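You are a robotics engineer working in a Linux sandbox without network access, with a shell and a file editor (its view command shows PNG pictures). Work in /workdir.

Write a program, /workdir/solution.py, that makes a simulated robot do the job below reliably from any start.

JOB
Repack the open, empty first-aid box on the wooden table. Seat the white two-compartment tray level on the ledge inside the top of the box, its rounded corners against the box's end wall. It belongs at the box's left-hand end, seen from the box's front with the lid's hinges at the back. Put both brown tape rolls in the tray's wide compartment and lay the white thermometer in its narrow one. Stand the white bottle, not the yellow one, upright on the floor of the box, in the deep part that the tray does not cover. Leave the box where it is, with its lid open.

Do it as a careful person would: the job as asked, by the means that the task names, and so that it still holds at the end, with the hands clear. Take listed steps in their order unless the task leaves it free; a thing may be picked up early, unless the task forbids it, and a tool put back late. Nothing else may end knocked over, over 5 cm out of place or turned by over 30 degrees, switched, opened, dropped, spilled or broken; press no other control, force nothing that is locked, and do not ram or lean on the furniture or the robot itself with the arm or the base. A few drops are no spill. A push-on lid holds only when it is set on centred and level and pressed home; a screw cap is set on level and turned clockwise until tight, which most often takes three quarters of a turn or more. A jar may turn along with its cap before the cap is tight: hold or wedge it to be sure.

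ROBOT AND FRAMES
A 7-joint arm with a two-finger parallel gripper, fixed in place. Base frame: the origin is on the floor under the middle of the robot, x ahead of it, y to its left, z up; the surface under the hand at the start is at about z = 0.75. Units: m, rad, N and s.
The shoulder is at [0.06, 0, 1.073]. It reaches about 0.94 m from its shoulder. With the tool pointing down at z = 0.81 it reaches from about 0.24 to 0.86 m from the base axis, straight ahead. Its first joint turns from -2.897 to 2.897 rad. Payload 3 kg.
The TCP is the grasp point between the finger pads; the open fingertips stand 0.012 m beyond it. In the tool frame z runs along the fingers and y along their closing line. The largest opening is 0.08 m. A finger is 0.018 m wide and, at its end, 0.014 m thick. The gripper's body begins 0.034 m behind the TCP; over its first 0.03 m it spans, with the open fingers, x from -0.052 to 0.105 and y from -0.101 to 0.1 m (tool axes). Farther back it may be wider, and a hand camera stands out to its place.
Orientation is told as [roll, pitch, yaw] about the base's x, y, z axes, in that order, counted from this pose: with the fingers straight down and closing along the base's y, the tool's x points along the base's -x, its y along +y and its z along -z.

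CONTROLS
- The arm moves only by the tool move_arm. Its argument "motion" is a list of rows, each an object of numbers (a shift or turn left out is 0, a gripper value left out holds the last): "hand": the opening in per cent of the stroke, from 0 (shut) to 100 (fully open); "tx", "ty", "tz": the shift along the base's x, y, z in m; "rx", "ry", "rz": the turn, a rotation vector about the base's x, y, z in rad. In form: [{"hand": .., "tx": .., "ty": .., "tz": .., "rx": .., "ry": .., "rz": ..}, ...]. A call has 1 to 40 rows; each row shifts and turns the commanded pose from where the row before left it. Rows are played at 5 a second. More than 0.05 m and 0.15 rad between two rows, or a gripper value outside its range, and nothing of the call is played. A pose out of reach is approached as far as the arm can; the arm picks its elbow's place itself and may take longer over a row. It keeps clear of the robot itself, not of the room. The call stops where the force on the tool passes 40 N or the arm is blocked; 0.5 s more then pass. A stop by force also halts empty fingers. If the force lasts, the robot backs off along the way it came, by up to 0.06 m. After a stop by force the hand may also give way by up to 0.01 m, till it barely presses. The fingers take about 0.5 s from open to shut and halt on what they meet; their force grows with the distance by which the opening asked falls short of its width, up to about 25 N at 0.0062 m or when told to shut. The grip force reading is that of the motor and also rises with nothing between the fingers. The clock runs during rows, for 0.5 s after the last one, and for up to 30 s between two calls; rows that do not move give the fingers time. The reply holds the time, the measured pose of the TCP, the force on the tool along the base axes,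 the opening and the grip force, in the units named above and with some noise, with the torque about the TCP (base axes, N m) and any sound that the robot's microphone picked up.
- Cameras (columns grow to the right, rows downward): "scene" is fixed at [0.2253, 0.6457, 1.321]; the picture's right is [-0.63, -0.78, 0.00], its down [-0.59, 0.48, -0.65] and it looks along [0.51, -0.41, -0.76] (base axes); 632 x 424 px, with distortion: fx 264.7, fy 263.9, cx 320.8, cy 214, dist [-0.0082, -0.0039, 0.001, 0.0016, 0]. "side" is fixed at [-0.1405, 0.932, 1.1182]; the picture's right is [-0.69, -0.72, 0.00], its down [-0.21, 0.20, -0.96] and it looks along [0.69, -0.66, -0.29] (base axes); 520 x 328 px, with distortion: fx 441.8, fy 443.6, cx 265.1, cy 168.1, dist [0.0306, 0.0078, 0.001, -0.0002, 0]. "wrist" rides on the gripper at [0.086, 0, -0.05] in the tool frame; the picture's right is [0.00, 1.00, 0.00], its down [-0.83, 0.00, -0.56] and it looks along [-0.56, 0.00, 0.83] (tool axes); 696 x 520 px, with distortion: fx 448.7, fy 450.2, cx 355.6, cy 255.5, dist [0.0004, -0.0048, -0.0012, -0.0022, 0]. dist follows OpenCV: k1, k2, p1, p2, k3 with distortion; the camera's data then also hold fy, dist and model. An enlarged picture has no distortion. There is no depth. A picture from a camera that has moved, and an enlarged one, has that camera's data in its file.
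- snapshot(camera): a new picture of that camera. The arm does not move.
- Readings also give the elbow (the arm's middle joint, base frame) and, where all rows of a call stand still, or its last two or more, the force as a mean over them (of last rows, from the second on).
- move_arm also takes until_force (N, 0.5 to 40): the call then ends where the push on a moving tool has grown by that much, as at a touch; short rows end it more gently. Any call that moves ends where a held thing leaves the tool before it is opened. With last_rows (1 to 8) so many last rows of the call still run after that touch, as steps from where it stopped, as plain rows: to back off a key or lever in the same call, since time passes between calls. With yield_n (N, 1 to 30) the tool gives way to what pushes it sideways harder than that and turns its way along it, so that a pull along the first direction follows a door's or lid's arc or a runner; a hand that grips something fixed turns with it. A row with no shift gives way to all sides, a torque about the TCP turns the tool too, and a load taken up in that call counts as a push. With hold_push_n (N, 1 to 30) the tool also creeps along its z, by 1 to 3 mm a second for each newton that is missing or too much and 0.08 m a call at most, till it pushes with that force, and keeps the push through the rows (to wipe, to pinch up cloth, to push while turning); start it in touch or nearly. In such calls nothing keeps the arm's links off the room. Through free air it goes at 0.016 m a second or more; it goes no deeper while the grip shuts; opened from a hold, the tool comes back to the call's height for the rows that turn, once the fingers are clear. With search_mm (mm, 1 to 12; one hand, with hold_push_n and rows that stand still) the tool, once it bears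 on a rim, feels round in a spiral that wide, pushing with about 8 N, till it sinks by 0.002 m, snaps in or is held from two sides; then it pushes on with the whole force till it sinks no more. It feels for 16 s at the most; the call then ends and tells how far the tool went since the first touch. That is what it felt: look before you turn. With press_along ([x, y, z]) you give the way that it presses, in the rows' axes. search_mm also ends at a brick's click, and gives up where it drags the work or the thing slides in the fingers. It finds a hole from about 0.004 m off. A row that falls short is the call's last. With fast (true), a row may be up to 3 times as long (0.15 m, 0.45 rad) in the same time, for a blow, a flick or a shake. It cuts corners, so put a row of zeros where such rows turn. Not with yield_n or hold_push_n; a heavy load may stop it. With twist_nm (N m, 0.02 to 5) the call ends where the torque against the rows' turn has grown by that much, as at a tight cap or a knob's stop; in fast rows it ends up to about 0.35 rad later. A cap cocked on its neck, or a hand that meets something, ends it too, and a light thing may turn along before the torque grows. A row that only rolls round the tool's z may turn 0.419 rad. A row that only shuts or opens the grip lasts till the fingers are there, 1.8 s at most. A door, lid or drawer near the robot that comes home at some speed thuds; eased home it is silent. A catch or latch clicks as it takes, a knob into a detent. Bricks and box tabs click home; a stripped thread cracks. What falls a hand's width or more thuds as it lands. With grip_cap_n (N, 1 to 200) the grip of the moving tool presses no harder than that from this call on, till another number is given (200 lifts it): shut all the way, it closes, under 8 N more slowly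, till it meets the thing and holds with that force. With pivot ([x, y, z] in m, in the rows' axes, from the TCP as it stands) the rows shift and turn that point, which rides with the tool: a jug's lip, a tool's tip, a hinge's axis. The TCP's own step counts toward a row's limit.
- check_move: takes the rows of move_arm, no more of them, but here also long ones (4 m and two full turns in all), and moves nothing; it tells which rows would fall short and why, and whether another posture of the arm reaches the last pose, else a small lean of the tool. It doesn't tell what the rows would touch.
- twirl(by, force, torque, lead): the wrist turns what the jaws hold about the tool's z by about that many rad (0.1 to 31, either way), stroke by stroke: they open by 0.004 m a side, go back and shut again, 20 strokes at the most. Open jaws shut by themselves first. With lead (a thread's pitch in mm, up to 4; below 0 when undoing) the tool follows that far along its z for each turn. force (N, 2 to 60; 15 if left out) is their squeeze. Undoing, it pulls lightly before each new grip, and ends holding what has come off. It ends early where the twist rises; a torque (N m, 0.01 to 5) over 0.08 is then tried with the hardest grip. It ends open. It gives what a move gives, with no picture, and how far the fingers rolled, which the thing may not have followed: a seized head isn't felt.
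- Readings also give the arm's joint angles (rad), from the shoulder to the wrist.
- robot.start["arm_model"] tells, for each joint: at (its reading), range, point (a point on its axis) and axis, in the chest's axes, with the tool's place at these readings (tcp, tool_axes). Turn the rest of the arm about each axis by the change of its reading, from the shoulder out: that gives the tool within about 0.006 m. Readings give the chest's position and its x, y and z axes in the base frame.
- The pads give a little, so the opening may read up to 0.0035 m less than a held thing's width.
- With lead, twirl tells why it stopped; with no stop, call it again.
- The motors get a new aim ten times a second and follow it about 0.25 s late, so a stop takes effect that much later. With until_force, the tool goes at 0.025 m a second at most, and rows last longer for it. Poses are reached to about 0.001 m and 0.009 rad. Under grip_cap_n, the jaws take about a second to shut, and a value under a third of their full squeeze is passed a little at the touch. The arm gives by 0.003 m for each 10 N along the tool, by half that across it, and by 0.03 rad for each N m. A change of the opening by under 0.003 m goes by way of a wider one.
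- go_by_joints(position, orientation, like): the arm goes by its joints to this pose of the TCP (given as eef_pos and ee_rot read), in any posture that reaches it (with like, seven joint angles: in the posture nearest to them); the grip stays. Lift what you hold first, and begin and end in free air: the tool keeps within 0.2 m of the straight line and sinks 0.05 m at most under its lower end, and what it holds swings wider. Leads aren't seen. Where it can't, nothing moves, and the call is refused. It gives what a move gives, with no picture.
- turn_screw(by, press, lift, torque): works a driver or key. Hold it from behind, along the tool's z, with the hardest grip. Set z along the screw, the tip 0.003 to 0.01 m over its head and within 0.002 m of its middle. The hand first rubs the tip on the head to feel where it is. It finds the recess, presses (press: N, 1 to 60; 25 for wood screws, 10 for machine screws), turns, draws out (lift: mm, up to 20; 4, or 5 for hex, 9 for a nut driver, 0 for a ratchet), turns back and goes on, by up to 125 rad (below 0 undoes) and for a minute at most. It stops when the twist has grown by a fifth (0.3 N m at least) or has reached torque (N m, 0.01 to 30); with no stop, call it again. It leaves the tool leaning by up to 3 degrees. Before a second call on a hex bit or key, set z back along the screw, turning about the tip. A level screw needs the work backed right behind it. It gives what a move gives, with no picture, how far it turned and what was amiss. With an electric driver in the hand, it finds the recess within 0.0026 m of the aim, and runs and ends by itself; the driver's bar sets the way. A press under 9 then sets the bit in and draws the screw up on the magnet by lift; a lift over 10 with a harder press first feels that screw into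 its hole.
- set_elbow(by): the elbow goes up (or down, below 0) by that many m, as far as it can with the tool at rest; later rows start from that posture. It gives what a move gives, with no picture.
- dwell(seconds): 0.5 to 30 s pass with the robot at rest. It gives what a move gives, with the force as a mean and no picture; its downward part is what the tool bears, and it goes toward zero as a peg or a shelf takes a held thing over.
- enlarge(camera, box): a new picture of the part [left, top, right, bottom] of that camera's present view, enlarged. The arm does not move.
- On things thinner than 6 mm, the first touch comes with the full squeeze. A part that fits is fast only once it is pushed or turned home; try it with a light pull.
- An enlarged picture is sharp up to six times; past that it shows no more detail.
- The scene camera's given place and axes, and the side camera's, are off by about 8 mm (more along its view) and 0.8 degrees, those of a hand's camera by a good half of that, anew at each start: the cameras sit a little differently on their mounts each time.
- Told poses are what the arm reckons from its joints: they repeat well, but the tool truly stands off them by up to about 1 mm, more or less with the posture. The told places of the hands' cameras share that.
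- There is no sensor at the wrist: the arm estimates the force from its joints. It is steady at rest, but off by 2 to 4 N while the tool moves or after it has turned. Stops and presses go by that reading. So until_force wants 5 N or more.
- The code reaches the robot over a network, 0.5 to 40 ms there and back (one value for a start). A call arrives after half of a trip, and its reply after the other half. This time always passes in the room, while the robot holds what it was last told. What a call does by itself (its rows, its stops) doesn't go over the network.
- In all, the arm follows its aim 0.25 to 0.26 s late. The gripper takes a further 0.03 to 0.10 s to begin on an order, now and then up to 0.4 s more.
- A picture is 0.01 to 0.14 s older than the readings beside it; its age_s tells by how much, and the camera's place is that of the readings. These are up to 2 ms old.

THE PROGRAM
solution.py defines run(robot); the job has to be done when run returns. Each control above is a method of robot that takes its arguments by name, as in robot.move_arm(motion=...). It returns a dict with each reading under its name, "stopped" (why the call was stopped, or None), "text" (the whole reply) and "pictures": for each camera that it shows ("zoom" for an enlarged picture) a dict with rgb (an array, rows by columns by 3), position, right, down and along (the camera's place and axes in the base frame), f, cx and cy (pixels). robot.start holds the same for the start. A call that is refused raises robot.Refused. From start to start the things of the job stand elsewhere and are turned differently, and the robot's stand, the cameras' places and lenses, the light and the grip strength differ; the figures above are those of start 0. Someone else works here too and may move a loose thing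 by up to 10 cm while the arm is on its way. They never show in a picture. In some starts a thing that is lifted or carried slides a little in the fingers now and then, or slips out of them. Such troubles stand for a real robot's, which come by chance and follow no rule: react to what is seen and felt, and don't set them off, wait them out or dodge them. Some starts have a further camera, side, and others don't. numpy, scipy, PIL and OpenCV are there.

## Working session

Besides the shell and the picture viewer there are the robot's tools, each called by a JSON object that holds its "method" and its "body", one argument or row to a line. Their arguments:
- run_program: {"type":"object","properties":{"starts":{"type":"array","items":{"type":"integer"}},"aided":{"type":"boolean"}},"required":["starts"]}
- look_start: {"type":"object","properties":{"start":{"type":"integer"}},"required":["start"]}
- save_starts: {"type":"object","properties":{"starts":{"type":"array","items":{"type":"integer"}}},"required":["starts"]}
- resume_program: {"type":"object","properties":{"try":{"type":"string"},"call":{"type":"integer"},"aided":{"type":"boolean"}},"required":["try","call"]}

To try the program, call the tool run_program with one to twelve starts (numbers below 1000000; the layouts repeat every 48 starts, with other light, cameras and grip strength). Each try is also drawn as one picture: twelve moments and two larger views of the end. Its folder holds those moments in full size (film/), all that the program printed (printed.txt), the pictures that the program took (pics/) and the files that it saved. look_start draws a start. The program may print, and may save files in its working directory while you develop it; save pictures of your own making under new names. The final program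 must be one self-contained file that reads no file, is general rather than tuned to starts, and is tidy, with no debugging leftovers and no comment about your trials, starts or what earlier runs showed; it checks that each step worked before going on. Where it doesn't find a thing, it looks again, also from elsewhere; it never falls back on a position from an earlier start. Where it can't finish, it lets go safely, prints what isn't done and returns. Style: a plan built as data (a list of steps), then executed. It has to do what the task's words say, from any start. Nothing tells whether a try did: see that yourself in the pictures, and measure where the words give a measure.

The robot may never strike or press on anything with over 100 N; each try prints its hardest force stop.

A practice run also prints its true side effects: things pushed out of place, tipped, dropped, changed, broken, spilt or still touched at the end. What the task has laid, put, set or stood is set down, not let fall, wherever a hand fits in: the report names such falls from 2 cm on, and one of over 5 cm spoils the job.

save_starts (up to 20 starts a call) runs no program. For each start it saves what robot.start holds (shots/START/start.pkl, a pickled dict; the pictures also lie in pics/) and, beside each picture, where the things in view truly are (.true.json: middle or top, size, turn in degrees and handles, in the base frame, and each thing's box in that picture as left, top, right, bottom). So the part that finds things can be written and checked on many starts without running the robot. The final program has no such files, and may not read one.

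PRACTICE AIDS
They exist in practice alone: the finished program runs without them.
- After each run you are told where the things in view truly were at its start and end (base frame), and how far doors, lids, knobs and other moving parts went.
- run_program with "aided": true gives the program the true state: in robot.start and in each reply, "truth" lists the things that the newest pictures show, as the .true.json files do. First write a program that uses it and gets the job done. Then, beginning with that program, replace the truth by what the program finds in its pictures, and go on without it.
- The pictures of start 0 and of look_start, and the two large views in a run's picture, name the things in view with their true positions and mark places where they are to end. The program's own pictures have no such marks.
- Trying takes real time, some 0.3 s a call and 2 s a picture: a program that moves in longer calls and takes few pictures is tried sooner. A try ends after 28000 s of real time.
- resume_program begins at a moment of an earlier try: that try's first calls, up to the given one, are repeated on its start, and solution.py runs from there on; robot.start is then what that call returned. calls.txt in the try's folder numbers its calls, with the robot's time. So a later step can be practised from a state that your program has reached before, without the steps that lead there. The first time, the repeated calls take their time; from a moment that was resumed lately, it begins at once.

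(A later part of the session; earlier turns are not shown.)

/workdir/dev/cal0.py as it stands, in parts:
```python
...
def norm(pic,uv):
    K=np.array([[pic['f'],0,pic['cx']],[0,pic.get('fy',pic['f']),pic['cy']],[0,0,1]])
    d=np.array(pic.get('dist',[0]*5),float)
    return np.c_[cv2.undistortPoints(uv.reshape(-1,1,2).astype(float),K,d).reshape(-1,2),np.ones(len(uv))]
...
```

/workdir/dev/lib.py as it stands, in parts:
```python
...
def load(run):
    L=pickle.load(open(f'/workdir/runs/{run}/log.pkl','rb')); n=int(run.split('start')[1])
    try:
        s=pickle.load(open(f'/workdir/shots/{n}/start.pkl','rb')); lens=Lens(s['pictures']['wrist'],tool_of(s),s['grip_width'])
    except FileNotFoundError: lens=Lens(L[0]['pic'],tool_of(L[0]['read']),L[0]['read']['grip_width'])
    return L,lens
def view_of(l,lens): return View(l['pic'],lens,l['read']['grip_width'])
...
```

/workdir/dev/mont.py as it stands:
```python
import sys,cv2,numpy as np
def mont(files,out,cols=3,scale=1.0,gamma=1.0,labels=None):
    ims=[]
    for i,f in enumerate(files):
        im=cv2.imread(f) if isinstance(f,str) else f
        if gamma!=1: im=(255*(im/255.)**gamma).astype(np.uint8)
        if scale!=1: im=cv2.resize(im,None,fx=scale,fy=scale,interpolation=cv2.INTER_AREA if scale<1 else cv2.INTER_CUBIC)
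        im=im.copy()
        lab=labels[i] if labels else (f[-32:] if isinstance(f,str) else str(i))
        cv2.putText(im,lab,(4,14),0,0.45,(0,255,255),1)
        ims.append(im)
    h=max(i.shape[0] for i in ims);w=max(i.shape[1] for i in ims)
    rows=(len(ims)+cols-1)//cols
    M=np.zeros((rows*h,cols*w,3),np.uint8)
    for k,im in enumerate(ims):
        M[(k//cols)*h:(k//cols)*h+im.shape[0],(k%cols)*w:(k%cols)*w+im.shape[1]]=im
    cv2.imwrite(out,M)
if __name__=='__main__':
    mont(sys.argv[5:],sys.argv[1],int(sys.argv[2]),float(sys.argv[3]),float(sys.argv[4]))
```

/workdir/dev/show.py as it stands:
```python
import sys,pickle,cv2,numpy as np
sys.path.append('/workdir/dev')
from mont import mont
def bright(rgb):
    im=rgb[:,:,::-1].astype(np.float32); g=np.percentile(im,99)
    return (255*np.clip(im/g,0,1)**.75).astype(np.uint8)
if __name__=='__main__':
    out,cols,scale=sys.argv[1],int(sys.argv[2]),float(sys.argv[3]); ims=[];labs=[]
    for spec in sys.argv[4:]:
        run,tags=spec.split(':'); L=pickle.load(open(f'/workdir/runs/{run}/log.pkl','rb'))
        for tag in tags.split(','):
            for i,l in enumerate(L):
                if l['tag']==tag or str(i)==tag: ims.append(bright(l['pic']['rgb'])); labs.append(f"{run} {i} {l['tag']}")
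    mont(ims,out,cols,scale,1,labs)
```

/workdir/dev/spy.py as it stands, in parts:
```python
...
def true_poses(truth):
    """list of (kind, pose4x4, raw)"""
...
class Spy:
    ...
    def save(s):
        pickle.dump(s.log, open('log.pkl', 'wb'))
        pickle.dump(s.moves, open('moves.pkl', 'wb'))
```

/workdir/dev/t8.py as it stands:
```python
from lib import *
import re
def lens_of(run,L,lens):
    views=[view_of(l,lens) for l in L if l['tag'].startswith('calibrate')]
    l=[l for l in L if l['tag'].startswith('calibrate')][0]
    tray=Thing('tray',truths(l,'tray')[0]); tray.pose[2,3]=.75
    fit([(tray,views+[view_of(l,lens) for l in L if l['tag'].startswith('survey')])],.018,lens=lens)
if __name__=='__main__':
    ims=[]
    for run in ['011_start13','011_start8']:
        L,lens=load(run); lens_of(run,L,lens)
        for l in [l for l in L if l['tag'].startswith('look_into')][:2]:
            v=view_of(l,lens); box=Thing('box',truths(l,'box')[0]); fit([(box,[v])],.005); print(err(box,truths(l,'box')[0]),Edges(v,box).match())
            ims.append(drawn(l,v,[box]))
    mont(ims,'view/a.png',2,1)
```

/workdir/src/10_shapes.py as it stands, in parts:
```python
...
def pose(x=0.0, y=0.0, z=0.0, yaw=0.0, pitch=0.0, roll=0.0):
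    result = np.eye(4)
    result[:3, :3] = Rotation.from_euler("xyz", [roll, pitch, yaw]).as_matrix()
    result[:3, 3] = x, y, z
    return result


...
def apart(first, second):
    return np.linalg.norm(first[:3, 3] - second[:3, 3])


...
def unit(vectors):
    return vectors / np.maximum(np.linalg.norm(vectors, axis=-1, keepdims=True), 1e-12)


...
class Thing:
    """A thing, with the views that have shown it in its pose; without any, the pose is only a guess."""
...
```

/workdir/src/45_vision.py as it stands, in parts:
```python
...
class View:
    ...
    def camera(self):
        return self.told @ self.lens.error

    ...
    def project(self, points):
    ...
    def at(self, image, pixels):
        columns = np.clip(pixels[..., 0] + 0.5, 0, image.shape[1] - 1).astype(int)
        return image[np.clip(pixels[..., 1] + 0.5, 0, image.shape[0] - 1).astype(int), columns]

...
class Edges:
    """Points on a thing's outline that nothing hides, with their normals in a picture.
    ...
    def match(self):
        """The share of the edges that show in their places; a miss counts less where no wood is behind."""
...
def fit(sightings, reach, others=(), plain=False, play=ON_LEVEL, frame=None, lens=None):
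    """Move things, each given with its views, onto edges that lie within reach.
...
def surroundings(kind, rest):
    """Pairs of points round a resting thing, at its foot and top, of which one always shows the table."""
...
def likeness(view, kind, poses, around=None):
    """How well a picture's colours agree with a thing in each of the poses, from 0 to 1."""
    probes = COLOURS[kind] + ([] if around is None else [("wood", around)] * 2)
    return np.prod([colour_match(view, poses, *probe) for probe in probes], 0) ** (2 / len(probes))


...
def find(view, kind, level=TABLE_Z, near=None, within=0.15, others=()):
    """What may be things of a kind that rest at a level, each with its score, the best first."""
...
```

View /workdir/view/a.png

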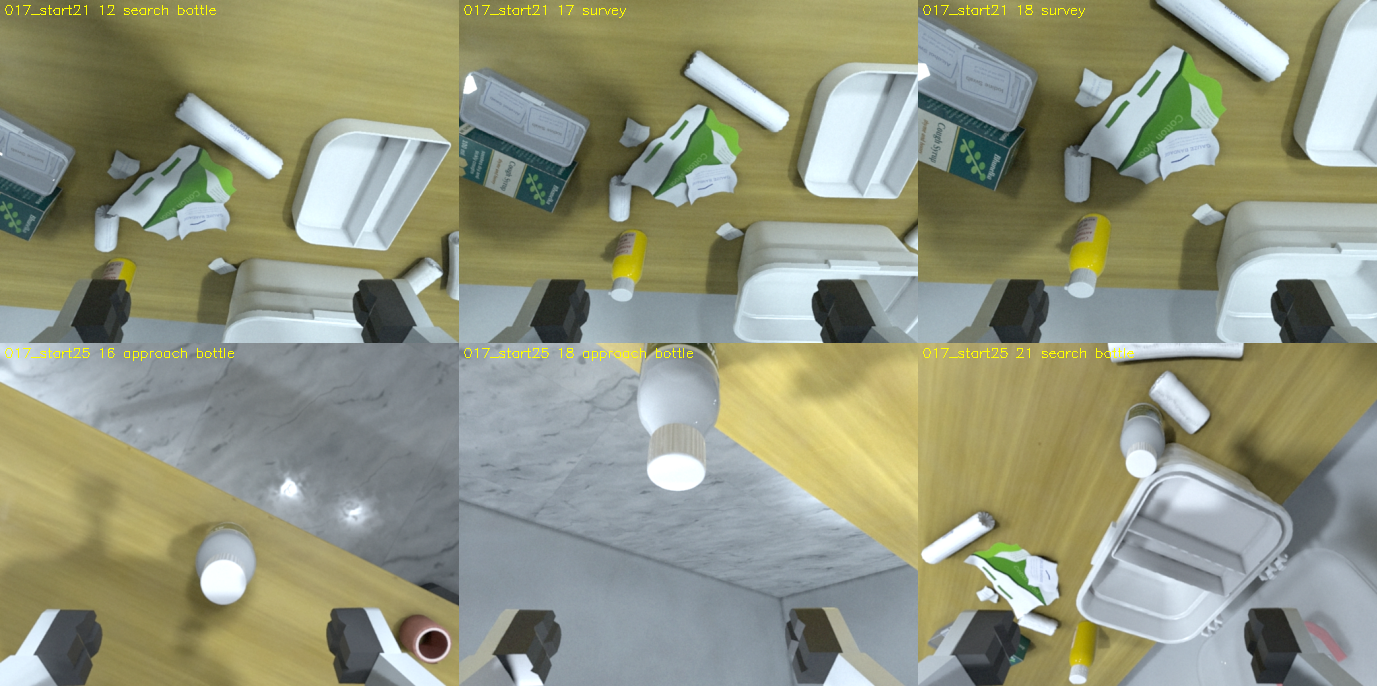

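```bash
cd /workdir/dev && cat > t14.py <<'PYEOF'
from lib import *
from t8 import lens_of
import os
def lens_for(run,L,lens):
    f=f'/workdir/runs/{run}/lens.npy'
    if os.path.exists(f): lens.error=np.load(f)
    else: lens_of(run,L,lens); np.save(f,lens.error)
if __name__=='__main__':
  kind=sys.argv[1]; rows=[]
  for f in sorted(sum((glob.glob(f'/workdir/runs/{a}*/log.pkl') for a in sys.argv[2:]),[])):
    run=f.split('/')[-2]; L,lens=load(run); lens_for(run,L,lens)
    for i,l in enumerate(L):
        if l['tag'].startswith(('held','take')): continue
        v=view_of(l,lens); tr=[(T,r) for k,T,r in true_poses(l['truth']) if k==kind and r['tilt']<5 and T[2,3]<.7515]
        if not tr and i%4: continue
        found=find(v,kind); good=0; bad=max([s for s,t in found if not any(np.linalg.norm(t.middle-r['centre'])<.03 for k,T,r in true_poses(l['truth']) if k==kind)],default=0)
        if bad>.4: print('false',run,i,round(bad,2))
        for T,r in tr:
            t=Thing(kind,T); t.pose[2,3]=.75
            if v.at(v.free,v.project(t.points)).mean()<.98: continue
            good=max([s for s,x in found if apart(x.pose,T)<.012],default=0); fit([(t,[v])],.004)
            steep=np.degrees(np.arccos(unit(v.camera[:3,3]-t.middle)[2]))
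            rows.append((run,i,round(steep),round(float(good),2),round(float(likeness(v,kind,t.pose[None])[0]),2),round(float(likeness(v,kind,t.pose[None],surroundings(kind,np.eye(4)))[0]),2),round(float(Edges(v,t).match()),2),round(float(Edges(v,t,plain=True).match()),2)))
  print(len(rows),np.percentile([r[3] for r in rows],[5,10,25,50,75])*100)
  for r in sorted(rows,key=lambda r:r[3])[:14]: print(*r)
PYEOF
(python3 t14.py bottle 017 > /tmp/a.txt &  python3 t14.py bottle 016 > /tmp/b.txt; wait); cat /tmp/a.txt /tmp/b.txt
```

```text
false 017_start18 7 0.42
false 017_start20 2 0.46
false 017_start22 0 0.57
false 017_start22 1 0.51
false 017_start25 2 0.44
37 [ 0.  17.8 36.  52.  69. ]
017_start21 0 10 0.0 0.08 0.28 0.9 0.91
017_start21 2 17 0.0 0.45 0.59 0.85 0.92
017_start25 21 20 0.0 0.38 0.4 0.78 0.79
017_start25 16 13 0.16 0.04 0.2 0.87 0.77
017_start25 23 16 0.19 0.23 0.29 0.66 0.74
017_start25 3 56 0.25 1.0 0.78 0.33 0.84
017_start20 23 19 0.3 0.24 0.49 0.65 0.68
017_start20 3 53 0.34 0.94 0.67 0.5 0.89
017_start21 29 16 0.34 0.23 0.48 0.79 0.71
017_start18 20 25 0.36 0.5 0.49 0.73 0.72
017_start18 19 20 0.37 0.38 0.39 0.88 0.85
017_start21 19 14 0.38 0.35 0.5 0.79 0.87
017_start24 17 23 0.43 0.45 0.67 0.72 0.69
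017_start25 22 31 0.43 0.54 0.64 0.71 0.75
false 016_start11 5 0.49
false 016_start14 0 0.53
false 016_start14 1 0.44
false 016_start17 4 0.49
false 016_start17 5 0.42
false 016_start17 7 0.42
false 016_start19 1 0.41
false 016_start19 2 0.49
false 016_start51 0 0.56
false 016_start51 1 0.55
false 016_start51 6 0.47
false 016_start51 9 0.43
false 016_start6 0 0.5
false 016_start6 1 0.47
false 016_start6 6 0.41
false 016_start6 11 0.42
false 016_start7 5 0.55
false 016_start7 8 0.45
false 016_start9 5 0.5
39 [ 0.   8.8 43.5 58.  72. ]
016_start11 2 21 0.0 0.37 0.61 0.86 0.84
016_start11 38 22 0.0 0.32 0.49 0.72 0.71
016_start17 1 13 0.0 0.25 0.5 0.91 0.88
016_start9 2 18 0.0 0.37 0.61 0.84 0.8
016_start6 44 28 0.11 0.21 0.35 0.74 0.65
016_start9 36 21 0.34 0.25 0.45 0.75 0.77
016_start16 36 18 0.35 0.24 0.49 0.9 0.77
016_start19 45 22 0.37 0.34 0.58 0.67 0.71
016_start17 37 18 0.41 0.37 0.61 0.84 0.8
016_start10 37 23 0.43 0.34 0.58 0.73 0.74
016_start11 1 27 0.44 0.54 0.55 0.85 0.89
016_start7 0 30 0.48 0.63 0.57 0.89 0.88
016_start7 36 24 0.48 0.41 0.54 0.84 0.81
016_start17 0 23 0.49 0.38 0.61 0.82 0.77
```

```bash
cd /workdir && ls && wc -l src/*.py && cat src/10_shapes.py src/30_arm.py
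```

```text
dev
pics
runs
shots
solution.py
src
start0
view
  212 src/10_shapes.py
  131 src/30_arm.py
  354 src/40_planner.py
  369 src/45_vision.py
  185 src/50_scene.py
  137 src/60_handling.py
  155 src/70_plan.py
 1543 total
"""Repack the first-aid box: seat the tray, fill it, and stand the white bottle beside it.

Things are found with the wrist camera by their colours and outlines, and the camera's seat on
the hand is calibrated on the way. Grips, goals and paths are chosen from candidates by reach and
clearance. Poses are 4 x 4 matrices in the base frame; a thing's frame lies in the middle of its foot.
"""
from dataclasses import dataclass, field
from functools import lru_cache, partial
from itertools import product
from typing import Callable

import cv2
import numpy as np
from scipy.ndimage import map_coordinates
from scipy.spatial.transform import Rotation

rad = np.radians
TABLE_Z = 0.75
TOOL_DOWN = np.diag([-1.0, 1.0, -1.0])


class Setback(Exception):
    """An attempt did not work out; the step may look again and start over."""


# ---------------------------------------------------------------------------------------------
# Poses
# ---------------------------------------------------------------------------------------------

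def pose(x=0.0, y=0.0, z=0.0, yaw=0.0, pitch=0.0, roll=0.0):
    result = np.eye(4)
    result[:3, :3] = Rotation.from_euler("xyz", [roll, pitch, yaw]).as_matrix()
    result[:3, 3] = x, y, z
    return result


def hand_pose(point, yaw, lean=0.0):
    """The tool at a point, facing along yaw, its fingertips leaning that way by lean."""
    result = pose(*point, yaw, -lean)
    result[:3, :3] = result[:3, :3] @ TOOL_DOWN
    return result


def twist(vector):
    """A shift and a rotation vector as a pose."""
    result = np.eye(4)
    result[:3, :3] = Rotation.from_rotvec(vector[3:]).as_matrix()
    result[:3, 3] = vector[:3]
    return result


def inverse(poses):
    return np.linalg.inv(poses)


def carry(poses, points):
    """Points, given in the frame of one pose or of many, in the outer frame."""
    return points @ np.swapaxes(poses[..., :3, :3], -1, -2) + poses[..., None, :3, 3]


def shifted(poses, x=0.0, y=0.0, z=0.0):
    result = poses.copy()
    result[..., :3, 3] += np.stack(np.broadcast_arrays(x, y, z), -1)
    return result


def heading(frame):
    return np.arctan2(frame[1, 0], frame[0, 0])


def tilt(frame):
    return np.arccos(np.clip(frame[2, 2], -1, 1))


def apart(first, second):
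    return np.linalg.norm(first[:3, 3] - second[:3, 3])


def turn_between(first, second):
    return Rotation.from_matrix(second[:3, :3] @ first[:3, :3].T).as_rotvec()


def wrapped(angle, middle=0.0):
    return (angle - middle + np.pi) % (2 * np.pi) - np.pi + middle


def ramp(values, low, high):
    return np.clip((values - low) / (high - low), 0, 1)


def unit(vectors):
    return vectors / np.maximum(np.linalg.norm(vectors, axis=-1, keepdims=True), 1e-12)


# ---------------------------------------------------------------------------------------------
# Shapes, each a list of convex point sets
# ---------------------------------------------------------------------------------------------

def rounded(half_x, half_y, z, radius, right_radius=None):
    """A level rectangle with rounded corners; those at +x may have a radius of their own."""
    right = radius if right_radius is None else right_radius
    corners = []
    for k, (sx, sy, r) in enumerate([(1, 1, right), (-1, 1, radius), (-1, -1, radius), (1, -1, right)]):
        angle = rad(90 * k + np.linspace(0, 90, 7))
        corners.append(np.c_[sx * (half_x - r) + r * np.cos(angle),
                             sy * (half_y - r) + r * np.sin(angle), np.full(7, z)])
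    return np.vstack(corners)


def lathe(*profile):
    """Circles about z, from pairs of radius and height."""
    angle = np.linspace(0, 2 * np.pi, 24, endpoint=False)
    return np.vstack([np.c_[r * np.cos(angle), r * np.sin(angle), np.full(24, z)] for r, z in profile])


def block(xs, ys, zs):
    return np.array(list(product(xs, ys, zs)), float)


# The box's x runs to its right and its y to its hinges. The tray's x runs from its rounded end to
# its straight one, so a seated tray has the box's axes. The thermometer's x runs to its tip.
BOX_RIM, BOX_LEDGE, BOX_FLOOR = 0.0985, 0.064, 0.003
BOX_OUTER, BOX_OPENING, BOX_WELL = (0.128, 0.088, 0.042), (0.121, 0.0805, 0.034), (0.109, 0.067, 0.025)
HINGE_Y, LID_SLOPE = 0.094, rad(17.0)
TRAY_HALF, TRAY_RIM, TRAY_FLOOR, TRAY_WALL = (0.063, 0.078), 0.033, 0.003, 0.002
TRAY_CORNERS, DIVIDER_X, SEAT_X = (0.032, 0.004), 0.019, -0.0535
WIDE_X, NARROW_X = -0.0215, 0.0405
ROLL_RADIUS, CORE_RADIUS, ROLL_HEIGHT = 0.0175, 0.0127, 0.025
THERMOMETER_HALF, THERMOMETER_HEIGHT = 0.0098, 0.011
BOTTLE_RADIUS, BOTTLE_HEIGHT, CAP_RADIUS = 0.021, 0.116, 0.013

SHAPES = {
    "box": [np.vstack([rounded(*BOX_OUTER[:2], z, BOX_OUTER[2]) for z in (0.0905, BOX_RIM)]),
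            np.vstack([rounded(0.1223, 0.0815, 0.062, 0.0365), rounded(0.1238, 0.083, 0.092, 0.038)]),
            np.vstack([rounded(0.1112, 0.0703, 0.0015, 0.025), rounded(0.1168, 0.0785, BOX_LEDGE, 0.034)]),
            block((-0.030, 0.030), (-0.093, -0.086), (0.0895, 0.097))],
    "tray": [np.vstack([rounded(0.0622, 0.0772, 0.0, 0.0312, 0.003),
                        rounded(*TRAY_HALF, TRAY_RIM, *TRAY_CORNERS)])],
    "roll": [lathe((ROLL_RADIUS, 0.0), (ROLL_RADIUS, ROLL_HEIGHT - 0.001), (0.016, ROLL_HEIGHT))],
    "thermometer": [np.vstack([block((-0.062, 0.002), (-0.0098, 0.0098), (0.0015, 0.0095)),
                               block((-0.064, 0.002), (-0.008, 0.008), (0.0, THERMOMETER_HEIGHT)),
                               block((0.026,), (-0.0042, 0.0042), (0.002, 0.009))]),
                    np.vstack([block((0.026,), (-0.003, 0.003), (0.0025, 0.0085)),
                               block((0.052,), (-0.002, 0.002), (0.0035, 0.0075)),
                               block((0.064,), (-0.0014, 0.0014), (0.004, 0.007))])],
    "bottle": [lathe((0.019, 0.0), (BOTTLE_RADIUS, 0.003), (BOTTLE_RADIUS, 0.068), (0.019, 0.079),
                     (0.0155, 0.088), (0.011, 0.097)),
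               lathe((CAP_RADIUS, 0.098), (CAP_RADIUS, BOTTLE_HEIGHT))],
    "yellow bottle": [lathe((0.021, 0.0), (0.021, 0.075), (0.015, 0.1))],
}


# The ways in which a thing can come to rest on a level surface.
RESTS = {
    "box": [pose()], "tray": [pose()], "thermometer": [pose()],
    "roll": [pose(), pose(-ROLL_HEIGHT / 2, 0, ROLL_RADIUS, pitch=rad(90))],
    "bottle": [pose(), pose(-BOTTLE_HEIGHT / 2, 0, BOTTLE_RADIUS, pitch=rad(90))],
}
ROUND = ("roll", "bottle")


@dataclass(eq=False)
class Thing:
    """A thing, with the views that have shown it in its pose; without any, the pose is only a guess."""
    kind: str
    pose: np.ndarray
    views: list = field(default_factory=list)

    @property
    def upright(self):
        return tilt(self.pose) < rad(20)

    @property
    def parts(self):
        return [carry(self.pose, part) for part in SHAPES[self.kind]]

    @property
    def points(self):
        return np.vstack(self.parts)

    @property
    def middle(self):
        local = np.vstack(SHAPES[self.kind])
        return carry(self.pose, (local.min(0) + local.max(0))[None] / 2)[0]


def hand_points(opening):
    """Points on the hand's lower side in the tool frame, and the room that each of them needs."""
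    across = np.linspace(-0.009, 0.009, 5)
    outer = [(0.0, 0.012), (0.0035, 0.012), (0.007, 0.012), (0.0105, 0.012), (0.014, 0.012), (0.0, 0.002),
             (0.014, 0.002), (0.0, -0.008), (0.0145, -0.008), (0.018, -0.012), (0.0215, -0.016),
             (0.026, -0.022), (0.026, -0.030)]
    fingers = [(x, side * (opening / 2 + y), z) for x in across for side in (-1, 1) for y, z in outer]
    wings = np.linspace(-0.101, 0.101, 21)
    body = np.vstack([
        block((-0.019, 0.0, 0.019), wings, (-0.034,)),
        block((-0.024, 0.024), wings[::2], (-0.07, -0.11)),
        block((-0.052, -0.04), (-0.016, 0.0, 0.016), (-0.040, -0.075)),
        [(x, y, z) for x, z in ((0.075, -0.064), (0.086, -0.054), (0.097, -0.046), (0.111, -0.066))
         for y in (-0.015, 0.0, 0.015)],
        [(0.04, 0.0, -0.084), (0.06, 0.0, -0.075)],
        lathe((0.046, -0.105), (0.055, -0.17), (0.06, -0.24))[::2]])
    return np.vstack([fingers, body]), np.r_[np.full(len(fingers), 0.002), np.full(len(body), 0.006)]


def finger_parts(opening):
    """Both fingers in the tool frame."""
    pieces = (((0.0, 0.014), (-0.008, 0.012)), ((0.002, 0.026), (-0.034, -0.022)))
    tip, root = (block((-0.0095, 0.0095), opening / 2 + np.array(ys), zs) for ys, zs in pieces)
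    return [part * [1, side, 1] for part in (tip, np.vstack([tip[tip[:, 2] < 0], root])) for side in (-1, 1)]


# ---------------------------------------------------------------------------------------------
# The arm
# ---------------------------------------------------------------------------------------------

STROKE = 0.08
ROW_SHIFT, ROW_TURN, ROWS_PER_CALL = 0.04, 0.13, 40
STRAIGHT_ELBOW, FOREARM_KINK = 0.467, 0.212
TOUCH_N = 7.0


class Arm:
    """Moves the tool by poses, and knows which poses are in easy reach with the elbow up."""

    def __init__(self, robot):
        self.robot = robot
        self.reading = robot.start
        model = robot.start["arm_model"]
        joints = np.array(model["point"])
        tool_z = np.array(model["tool_axes"])[2]
        self.shoulder = joints[1] + robot.start["chest position"]
        self.upper = np.linalg.norm(joints[3] - joints[1])
        self.fore = np.linalg.norm(joints[4] - joints[3])
        self.tool_length = (model["tcp"] - joints[4]) @ tool_z
        self.tool_offset = np.linalg.norm(np.cross(model["tcp"] - joints[4], tool_z))
        self.roll_range = model["range"][6]
        self.aim = self.pose
        self.opening = STROKE

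    @property
    def pose(self):
        result = pose(*self.reading["eef_pos"], *self.reading["ee_rot"][::-1])
        result[:3, :3] = result[:3, :3] @ TOOL_DOWN
        return result

    @property
    def width(self):
        return self.reading["grip_width"]

    def bearing(self, point):
        return np.arctan2(point[..., 1] - self.shoulder[1], point[..., 0] - self.shoulder[0])

    def radius(self, point):
        return np.linalg.norm(point[..., :2] - self.shoulder[:2], axis=-1)

    def point_at(self, bearing, radius, z):
        return np.r_[self.shoulder[:2] + radius * np.array([np.cos(bearing), np.sin(bearing)]), z]

    def slack(self, poses):
        """How far, in rad, the joints stay from an awkward posture; negative is out of reach."""
        along = poses[..., :3, 2]
        flange = poses[..., :3, 3] - self.tool_length * along - self.shoulder
        forearm = unit(flange * [1, 1, 0])
        for _ in range(8):
            offset = unit(forearm - along * np.sum(forearm * along, -1, keepdims=True))
            wrist = flange - self.tool_offset * offset
            span, out = np.linalg.norm(wrist, axis=-1), np.linalg.norm(wrist[..., :2], axis=-1)
            cosine = (span ** 2 - self.upper ** 2 - self.fore ** 2) / (2 * self.upper * self.fore)
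            bend = np.arccos(np.clip(cosine, -1, 1))
            pitch = (np.arctan2(wrist[..., 2], out) - FOREARM_KINK
                     - np.arctan2(self.upper * np.sin(bend), self.fore + self.upper * np.cos(bend)))
            forearm = unit(wrist * [1, 1, 0]) * np.cos(pitch)[..., None] + np.sin(pitch)[..., None] * [0, 0, 1]
        elbow = STRAIGHT_ELBOW + bend - 10 * np.maximum(cosine - 1, 0)
        wrist_bend = np.arccos(np.clip(np.sum(forearm * along, -1), -1, 1))
        outward = np.sum(unit(np.cross(offset, along)) * unit(np.cross([0, 0, 1], wrist)), -1)
        roll = wrapped(np.arctan2(np.sum(offset * poses[..., :3, 1], -1), -np.sum(offset * poses[..., :3, 0], -1)),
                       np.mean(self.roll_range))
        return np.min([elbow - 0.72, 2.97 - elbow, wrist_bend - 0.25, outward - 0.2, 5 * (out - 0.14),
                       roll - self.roll_range[0] - 0.15, self.roll_range[1] - 0.15 - roll], axis=0)

    def play(self, rows, **options):
        """Play rows; True if all of them were played in full."""
        for first in range(0, len(rows), ROWS_PER_CALL):
            self.reading = self.robot.move_arm(motion=rows[first:first + ROWS_PER_CALL], **options)
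            if self.reading["stopped"] or "out of reach" in self.reading["text"]:
                self.aim = self.pose
                return False
        return True

    def follow(self, path, row_shift=ROW_SHIFT, opening=None, **options):
        """Go through the poses of a path; True if the tool got to its end."""
        rows = []
        for target in path:
            step = np.r_[target[:3, 3] - self.aim[:3, 3], turn_between(self.aim, target)]
            count = int(np.ceil(max(np.linalg.norm(step[:3]) / row_shift, np.linalg.norm(step[3:]) / ROW_TURN, 1e-6)))
            rows += [dict(zip(("tx", "ty", "tz", "rx", "ry", "rz"), (step / count).tolist())) for _ in range(count)]
            self.aim = target
        if opening is not None:
            self.opening = opening
            rows[0]["hand"] = 100 * opening / STROKE
        return self.play(rows, **options) and apart(self.pose, path[-1]) < 0.008

    def go(self, *path, **options):
        if not self.follow(path, **options):
            raise Setback(f"the arm was held up ({self.reading['stopped'] or 'out of reach'})")

    def settle(self, target, tolerance=0.0007):
        """Go to a pose, and take out what the arm falls short by."""
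        self.go(target, row_shift=0.02)
        for _ in range(3):
            if apart(self.pose, target) < tolerance and np.linalg.norm(turn_between(self.pose, target)) < 0.005:
                break
            self.aim = self.pose
            self.go(target)

    def feel_down(self, target, force=TOUCH_N):
        """Go gently down to a pose; returns how far above it the tool met something, twice if early."""
        left = np.inf
        for _ in range(3):
            self.follow([target], row_shift=0.005, until_force=force)
            before, left = left, self.pose[2, 3] - target[2, 3]
            if left < 0.005 or before - left < 0.0015:
                break
            self.follow([shifted(self.pose, z=0.003)])
        return left

    def grip(self, opening, rows=1):
        self.opening = opening
        self.play([{"hand": 100 * opening / STROKE}] * rows)

    def rest(self, seconds=0.5):
        self.reading = self.robot.dwell(seconds=seconds)

    def raise_elbow(self):
        """Bring the elbow back over the line from shoulder to wrist where it has drifted aside."""
        elbow = np.array(self.reading["elbow"]) - self.shoulder
        wrist = self.pose[:3, 3] - self.tool_length * self.pose[:3, 2] - self.shoulder
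        if abs(elbow @ unit(np.cross([0, 0, 1], wrist))) > 0.07:
            self.reading = self.robot.set_elbow(by=0.3)
            self.aim = self.pose
```

```bash
cd /workdir && cat src/40_planner.py
```

```text
# ---------------------------------------------------------------------------------------------
# Room: what is in the hand's way, as distances to things that reach down to the table
# ---------------------------------------------------------------------------------------------

CLUTTER_HEIGHT, MAP_HALF, MAP_CELL = 0.03, 1.1, 0.004
NORMALS = np.array([(np.cos(a) * np.cos(e), np.sin(a) * np.cos(e), np.sin(e))
                    for e, count in ((0, 24), (rad(25), 12), (rad(90), 1))
                    for a in np.linspace(0, 2 * np.pi, count, endpoint=False)], np.float32)


def outside_rounded(points, half_x, half_y, radius):
    """Signed level distance to a rounded rectangle."""
    dx, dy = abs(points[:, 0]) - half_x + radius, abs(points[:, 1]) - half_y + radius
    return np.hypot(np.maximum(dx, 0), np.maximum(dy, 0)) + np.minimum(np.maximum(dx, dy), 0) - radius


def box_distance(points):
    z = points[:, 2]
    lug = outside_rounded(points - [0, -0.088, 0], 0.031, 0.006, 0.001)
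    outer = np.minimum(outside_rounded(points, *BOX_OUTER), lug)
    wall = np.max([outer, -outside_rounded(points, *BOX_OPENING), z - BOX_RIM], 0)
    ledge = np.max([outer, -outside_rounded(points, *BOX_WELL), z - BOX_LEDGE], 0)
    lid = (HINGE_Y - points[:, 1]) * np.cos(LID_SLOPE) + np.clip(z - BOX_RIM, 0, 0.17) * np.sin(LID_SLOPE)
    return np.min([wall, ledge, np.maximum(outer, z - BOX_FLOOR), lid], 0)


def tray_distance(points):
    outer = outside_rounded(points, *TRAY_HALF, np.where(points[:, 0] < 0, *TRAY_CORNERS))
    wall = np.minimum(-outer - TRAY_WALL, abs(points[:, 0] - DIVIDER_X) - TRAY_WALL / 2)
    return np.maximum(outer, np.minimum(np.maximum(wall, points[:, 2] - TRAY_RIM), points[:, 2] - TRAY_FLOOR))


def thing_distance(thing, points):
    if thing.kind == "box":
        return box_distance(carry(inverse(thing.pose), points))
    if thing.kind == "tray" and tilt(thing.pose) < rad(30):
        return tray_distance(carry(inverse(thing.pose), points))
    result = np.full(len(points), 0.1)
    near = np.linalg.norm(points[:, :2] - thing.middle[:2], axis=1) < 0.17
    heights = points[near].astype(np.float32) @ NORMALS.T
    for part in thing.parts:
        result[near] = np.minimum(result[near], (heights - (part @ NORMALS.T).max(0)).max(1))
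    return result


class Room:
    def __init__(self, things, table=None):
        self.things, self.table = things, table

    def distance(self, points):
        result = np.full(len(points), 0.1)
        for thing in self.things:
            result = np.minimum(result, thing_distance(thing, points))
        return result

    def spare(self, poses, points, needs=0.0):
        """The least room to spare of the points, in each of the poses."""
        result = [(self.distance(carry(chunk, points).reshape(-1, 3)).reshape(len(chunk), -1) - needs).min(1)
                  for chunk in np.array_split(poses, len(poses) // 100 + 1) if len(chunk)]
        return np.concatenate(result) if result else np.zeros(0)

    def crowding(self, poses, points):
        """How near, from 0 to 1, the points come to the clutter on the table, in each of the poses."""
        points = carry(poses, points)
        spare = np.maximum(self.table.to_clutter(points), points[..., 2] - TABLE_Z - CLUTTER_HEIGHT)
        return ramp(spare.min(1), 0.012, 0.0)


class Table:
    """A map of where the table top has shown bare, and where only something unknown has shown."""

    def __init__(self):
        ticks = np.arange(-MAP_HALF, MAP_HALF, MAP_CELL)
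        self.cells = block(ticks, ticks, (TABLE_Z,)).reshape(len(ticks), len(ticks), 3)
        self.seen, self.bare = (np.zeros(self.cells.shape[:2], bool) for _ in range(2))

    def add(self, view, things):
        pixels = np.array([view.project(row) for row in self.cells])
        hidden = view.covered([part for thing in things for part in thing.parts], 5)
        self.seen |= view.at(view.free & ~hidden, pixels)
        self.bare |= view.at(view.free & (view.shows("wood") > 0.5), pixels)

    def _distance(self, clear, points):
        cells = np.clip((points[..., :2] + MAP_HALF) / MAP_CELL + 0.5, 0, len(clear) - 1).astype(int)
        return MAP_CELL * cv2.distanceTransform(clear.astype(np.uint8), cv2.DIST_L2, 5)[cells[..., 0], cells[..., 1]]

    def to_clutter(self, points):
        return self._distance(self.bare | ~self.seen, points)

    def bare_round(self, points):
        return self._distance(self.bare, points)


# ---------------------------------------------------------------------------------------------
# Paths
# ---------------------------------------------------------------------------------------------

TURNING_RADIUS = 0.6


def swing(arm, start, end):
    """Poses from start to end that go round the shoulder and roll the wrist the way it can go."""
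    def polar(frame):
        point = frame[:3, 3]
        lean = Rotation.align_vectors([frame[:3, 2]], [[0, 0, -1]])[0]
        yaw = heading(lean.inv().as_matrix() @ frame[:3, :3] @ TOOL_DOWN)
        own_lean = Rotation.from_euler("z", -yaw).apply(lean.as_rotvec())
        return np.r_[arm.bearing(point), arm.radius(point), point[2],
                     wrapped(yaw - arm.bearing(point), -np.mean(arm.roll_range)), own_lean]

    def framed(state):
        result = pose(*arm.point_at(*state[:3]), state[0] + state[3]) @ twist(np.r_[0, 0, 0, state[4:]])
        result[:3, :3] = result[:3, :3] @ TOOL_DOWN
        return result

    first, last = polar(start), polar(end)
    last[0] = wrapped(last[0], first[0])
    states = [first, last]
    if abs(last[0] - first[0]) > 0.2 or abs(last[3] - first[3]) > 0.5:
        states[1:1] = [np.r_[s[0], min(s[1], TURNING_RADIUS), s[2:]] for s in (first, last)]
    path = []
    for a, b in zip(states, states[1:]):
        d = b - a
        length = np.linalg.norm([d[0] * max(a[1], b[1]), d[1], d[2]])
        count = int(np.ceil(max(length / 0.035, np.hypot(d[0] + d[3], np.linalg.norm(d[4:])) / 0.12)))
        path += [a + d * k / count for k in range(count)]
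    return np.array([start] + [framed(state) for state in path[1:]] + [end])


def lifted(room, path, body, margin):
    """The path, raised where the points of body would not pass over everything."""
    lift = np.zeros(len(path))
    tight = np.ones(len(path), bool)
    while tight.any():
        tight[tight] = room.spare(shifted(path[tight], z=lift[tight]), body) < margin
        tight &= path[:, 2, 3] + lift < TABLE_Z + 0.3
        lift[tight] += 0.01
    along = np.r_[0, np.cumsum(np.linalg.norm(np.diff(path[:, :2, 3], axis=0), axis=1))]
    needed = np.where(lift > 0, path[:, 2, 3] + lift, 0)
    ramps = np.max(needed - 0.7 * np.maximum(abs(along - along[:, None]) - 0.04, 0), 1)
    return shifted(path, z=np.maximum(ramps - path[:, 2, 3], 0))


def eased(arm, path):
    """The path, with the poses that are awkward to reach moved toward the shoulder or away from it."""
    offsets = np.array(sorted(np.arange(-0.25, 0.2501, 0.01), key=abs))
    path = path.copy()
    for k in range(1, len(path) - 1):
        bearing, radius = arm.bearing(path[k, :3, 3]), arm.radius(path[k, :3, 3])
        usable = offsets[radius + offsets <= max(radius, TURNING_RADIUS + 0.05) + 1e-6]
        options = shifted(np.repeat(path[k:k + 1], len(usable), 0), usable * np.cos(bearing), usable * np.sin(bearing))
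        path[k] = options[np.argmax(np.minimum(arm.slack(options), -0.03))]
    return path


def route(arm, room, end, body, margin=0.02):
    """A path to a pose that is in reach all the way and keeps the points of body clear."""
    path = lifted(room, swing(arm, arm.aim, end), body, margin)
    path = lifted(room, eased(arm, path), body, margin)
    if room.spare(path[1:-1], body).min(initial=1) < 0:
        raise Setback("no clear way")
    rises, sinks = apart(path[0], arm.aim) > 0.001, apart(path[-1], end) > 0.001
    return [path[0]] * 2 * int(rises) + list(path[1:]) + [path[-1], end] * int(sinks)


# ---------------------------------------------------------------------------------------------
# Grips
# ---------------------------------------------------------------------------------------------

@dataclass
class Choices:
    poses: np.ndarray
    costs: np.ndarray


@dataclass
class Grips(Choices):
    """Poses of the tool in a thing's frame, with the thing's width there and the openings to use."""
    width: float
    opening: float
    release: float


def unzipped(options):
    return np.array([o[0] for o in options]).reshape(-1, 4, 4), np.array([o[1] for o in options], float)


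def spins(frame, cost=0.0):
    """The poses of a round thing that look the same."""
    return [(frame @ pose(yaw=rad(yaw)), cost) for yaw in range(0, 360, 15)]


def tip_depth(lean):
    """How far below the TCP the fingertips reach when they lean by so many degrees."""
    return 0.012 * np.cos(rad(lean)) + 0.009 * np.sin(rad(abs(lean)))


def tray_grips(any_wall):
    """On the divider or the straight wall; the other walls do only where the tray stays outside the box."""
    walls = [(DIVIDER_X, 0.0, 90, 0.0), (TRAY_HALF[0] - 0.001, 0.0, 90, 1.0)]
    if any_wall:
        walls += [(0.001 - TRAY_HALF[0], 0.0, 90, 1.0)] + [(-0.008, s * (TRAY_HALF[1] - 0.001), 0, 1.5) for s in (-1, 1)]
    options = []
    for (x, y, yaw, cost), offset, flip, lean in product(
            walls, np.arange(-0.05, 0.051, 0.01), (0, 180), (-16, -8, 0, 8, 16)):
        if abs(offset) <= (0.051 if x > 0 else 0.031 if yaw else 0.011):
            point = (x, offset, 0.024) if yaw else (x + offset, y, 0.024)
            options.append((hand_pose(point, rad(yaw + flip), rad(lean)), cost + 120 * abs(offset) + abs(lean) / 16))
    return Grips(*unzipped(options), TRAY_WALL, 0.022, 0.010)


def roll_grips(upright):
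    """Across the roll, whether it stands or lies on its side."""
    height, level = (0.023, 0) if upright else (ROLL_HEIGHT / 2, 90)
    options = [(hand_pose((0, 0, height), 0, rad(side * level + lean)), abs(lean) / 16)
               for side, lean in product((1,) if upright else (1, -1), range(-24, 25, 8))]
    return Grips(*unzipped(options), 2 * ROLL_RADIUS, 0.054, 0.040)


def bottle_grips(upright):
    """On the cap, with the fingertips just clear of the shoulder; a fallen bottle takes a slanting grip."""
    leans = range(-30, 31, 6) if upright else [side * lean for side in (-1, 1) for lean in range(36, 91, 6)]
    options = [(hand_pose((0, 0, 0.093 + tip_depth(lean)), 0, rad(lean)), abs(lean) / 16) for lean in leans]
    return Grips(*unzipped(options), 2 * CAP_RADIUS, 0.05, 0.046)


def thermometer_grips(anywhere):
    """At its back end, so that its tip can be put down in the tray; the middle does only for parking it."""
    options = []
    for x, flip, lean in product((-0.052, -0.04) + (-0.025, -0.01) * anywhere, (0, 180), (-24, -15, -8, 0, 8, 15, 24)):
        grip = hand_pose((x, 0, 0.0012 + tip_depth(lean)), rad(flip), rad(lean))
        options.append((grip, 60 * abs(x + (0.025 if anywhere else 0.052)) + abs(lean) / 10))
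    return Grips(*unzipped(options), 2 * THERMOMETER_HALF, 0.036, 0.027)


def grips_on(thing, parking=False):
    if thing.kind == "tray":
        return tray_grips(any_wall=parking)
    if thing.kind == "thermometer":
        return thermometer_grips(anywhere=parking)
    return {"roll": roll_grips, "bottle": bottle_grips}[thing.kind](thing.upright)


# ---------------------------------------------------------------------------------------------
# Goals
# ---------------------------------------------------------------------------------------------

def resting(thing):
    """How a thing is set down: as it lies now if it is a roll, else the right way up."""
    return RESTS[thing.kind][thing.kind == "roll" and not thing.upright]


def seat_goals(things, _):
    return Choices(*unzipped([(things["box"].pose @ pose(SEAT_X, 0, BOX_LEDGE), 0.0)]))


def roll_goals(things, roll):
    """Places along the middle of the wide compartment; the first roll leaves room in front for the second."""
    tray = things["tray"]
    others = [thing for thing in things.values() if thing.kind == "roll" and thing is not roll and thing.views
              and np.linalg.norm(thing.middle[:2] - tray.middle[:2]) < 0.09]
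    options = []
    for y in np.arange(-0.048, 0.0481, 0.006):
        goal = tray.pose @ pose(WIDE_X, y, TRAY_FLOOR)
        gap = min((np.linalg.norm(goal[:2, 3] - other.middle[:2]) for other in others), default=1) - 2 * ROLL_RADIUS
        if gap > 0.002 + 0.004 * sum(not thing.upright for thing in others + [roll]):
            options += spins(goal, 2 * np.exp(-gap / 0.005) + 10 * abs(y) if others else 120 * abs(y - 0.018))
    poses, costs = unzipped(options)
    return Choices(poses @ resting(roll), costs)


def thermometer_goals(things, _):
    """The fingers do not fit into the narrow compartment, so the tip is put down and the held end stays above."""
    options = []
    for yaw, slope, gap in product((-90, 90), (12, 15, 18, 21), (0.0, 0.003, 0.007)):
        goal = pose(NARROW_X, 0, 0, rad(yaw), rad(slope))
        rise = TRAY_FLOOR + gap - carry(goal, np.vstack(SHAPES["thermometer"]))[:, 2].min()
        options.append((things["tray"].pose @ shifted(goal, z=rise), 200 * rise + 100 * gap))
    return Choices(*unzipped(options))


def bottle_goals(things, _):
    options = []
    for x, y in product((0.046, 0.058, 0.068), (-0.028, -0.014, 0.0)):
        options += spins(things["box"].pose @ pose(x, y, BOX_FLOOR), 30 * np.hypot(x - 0.058, y))
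    return Choices(*unzipped(options))


def parking_goals(arm, room, thing):
    """Bare places on the table, near the thing and away from all others."""
    radius = np.linalg.norm(np.vstack(SHAPES[thing.kind])[:, :2], axis=1).max()
    spots = room.table.cells[::6, ::6].reshape(-1, 3)
    spots = spots[(abs(arm.radius(spots) - 0.52) < 0.18) & (room.table.bare_round(spots) > radius + 0.01)]
    others = np.vstack([other.points[::3, :2] for other in room.things])
    gaps = np.linalg.norm(spots[:, None, :2] - others, axis=2).min(1) - radius
    costs = 8 * np.linalg.norm(spots[:, :2] - thing.middle[:2], axis=1) + 60 * np.maximum(0.11 - gaps, 0)
    options = []
    for k in np.argsort(costs)[:24:4]:
        options += spins(pose(*spots[k]), costs[k])[::2] if gaps[k] > 0.02 else []
    poses, costs = unzipped(options)
    return Choices(poses @ resting(thing), costs)


# ---------------------------------------------------------------------------------------------
# Choosing
# ---------------------------------------------------------------------------------------------

# How high above the grip the hand comes in at a thing's start, and at its goal.
RISES = {"tray": (0.13, 0.07), "roll": (0.1, 0.07), "thermometer": (0.1, 0.07), "bottle": (0.08, 0.125)}


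@dataclass
class Move:
    """A thing's poses before and after, and the grip that takes it from one to the other."""
    start: np.ndarray
    goal: np.ndarray
    grip: np.ndarray
    grips: Grips


def pose_costs(arm, room, poses, opening, rise):
    """What speaks against coming down to each pose of the tool; infinite without reach or room."""
    points, needs = hand_points(opening)
    slack = np.minimum(arm.slack(poses), arm.slack(shifted(poses, z=rise)))
    lowest = (poses[:, 2, :3] @ points.T + poses[:, 2, 3:] - needs).min(1) + 0.001
    spare = np.where((slack > 0) & (lowest > TABLE_Z), 0.1, -1.0)
    for height in np.linspace(0, rise, 4):
        usable = spare > 0
        spare[usable] = np.minimum(spare[usable], room.spare(shifted(poses[usable], z=height), points, needs))
    costs = np.where(spare > 0, 2 * np.exp(-abs(slack) / 0.15) + 3 * np.exp(-abs(spare) / 0.004), np.inf)
    costs[spare > 0] += 6 * room.crowding(poses[spare > 0], points)
    return costs


def best_ends(arm, room, ends, grips, opening, rise, turn_cost=0.0):
    """For each grip, the best of a thing's poses at one end of its way, and what that costs."""
    poses = (ends.poses[None] @ grips[:, None]).reshape(-1, 4, 4)
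    turns = np.linalg.norm(poses[:, :3, :3] - arm.aim[:3, :3], axis=(1, 2))
    costs = (pose_costs(arm, room, poses, opening, rise) + turn_cost * turns).reshape(len(grips), -1) + ends.costs
    return ends.poses[costs.argmin(1)], costs.min(1)


def best_move(arm, room, thing, grips, goals, turn_cost=0.2):
    """The easiest way to take a thing to one of its goals with one grip, or None."""
    rise, rise_at_goal = RISES[thing.kind]
    same = spins(thing.pose)[::1 if thing.upright else 12] if thing.kind in ROUND else [(thing.pose, 0.0)]
    starts, costs = best_ends(arm, room, Choices(*unzipped(same)), grips.poses, grips.opening, rise, turn_cost)
    usable = np.flatnonzero(np.isfinite(costs))
    if not len(usable) or not len(goals.poses):
        return None
    ends, more = best_ends(arm, room, goals, grips.poses[usable], grips.release, rise_at_goal)
    costs = (costs + grips.costs)[usable] + more
    best = costs.argmin()
    return Move(starts[usable[best]], ends[best], grips.poses[usable[best]], grips) if np.isfinite(costs[best]) else None
```

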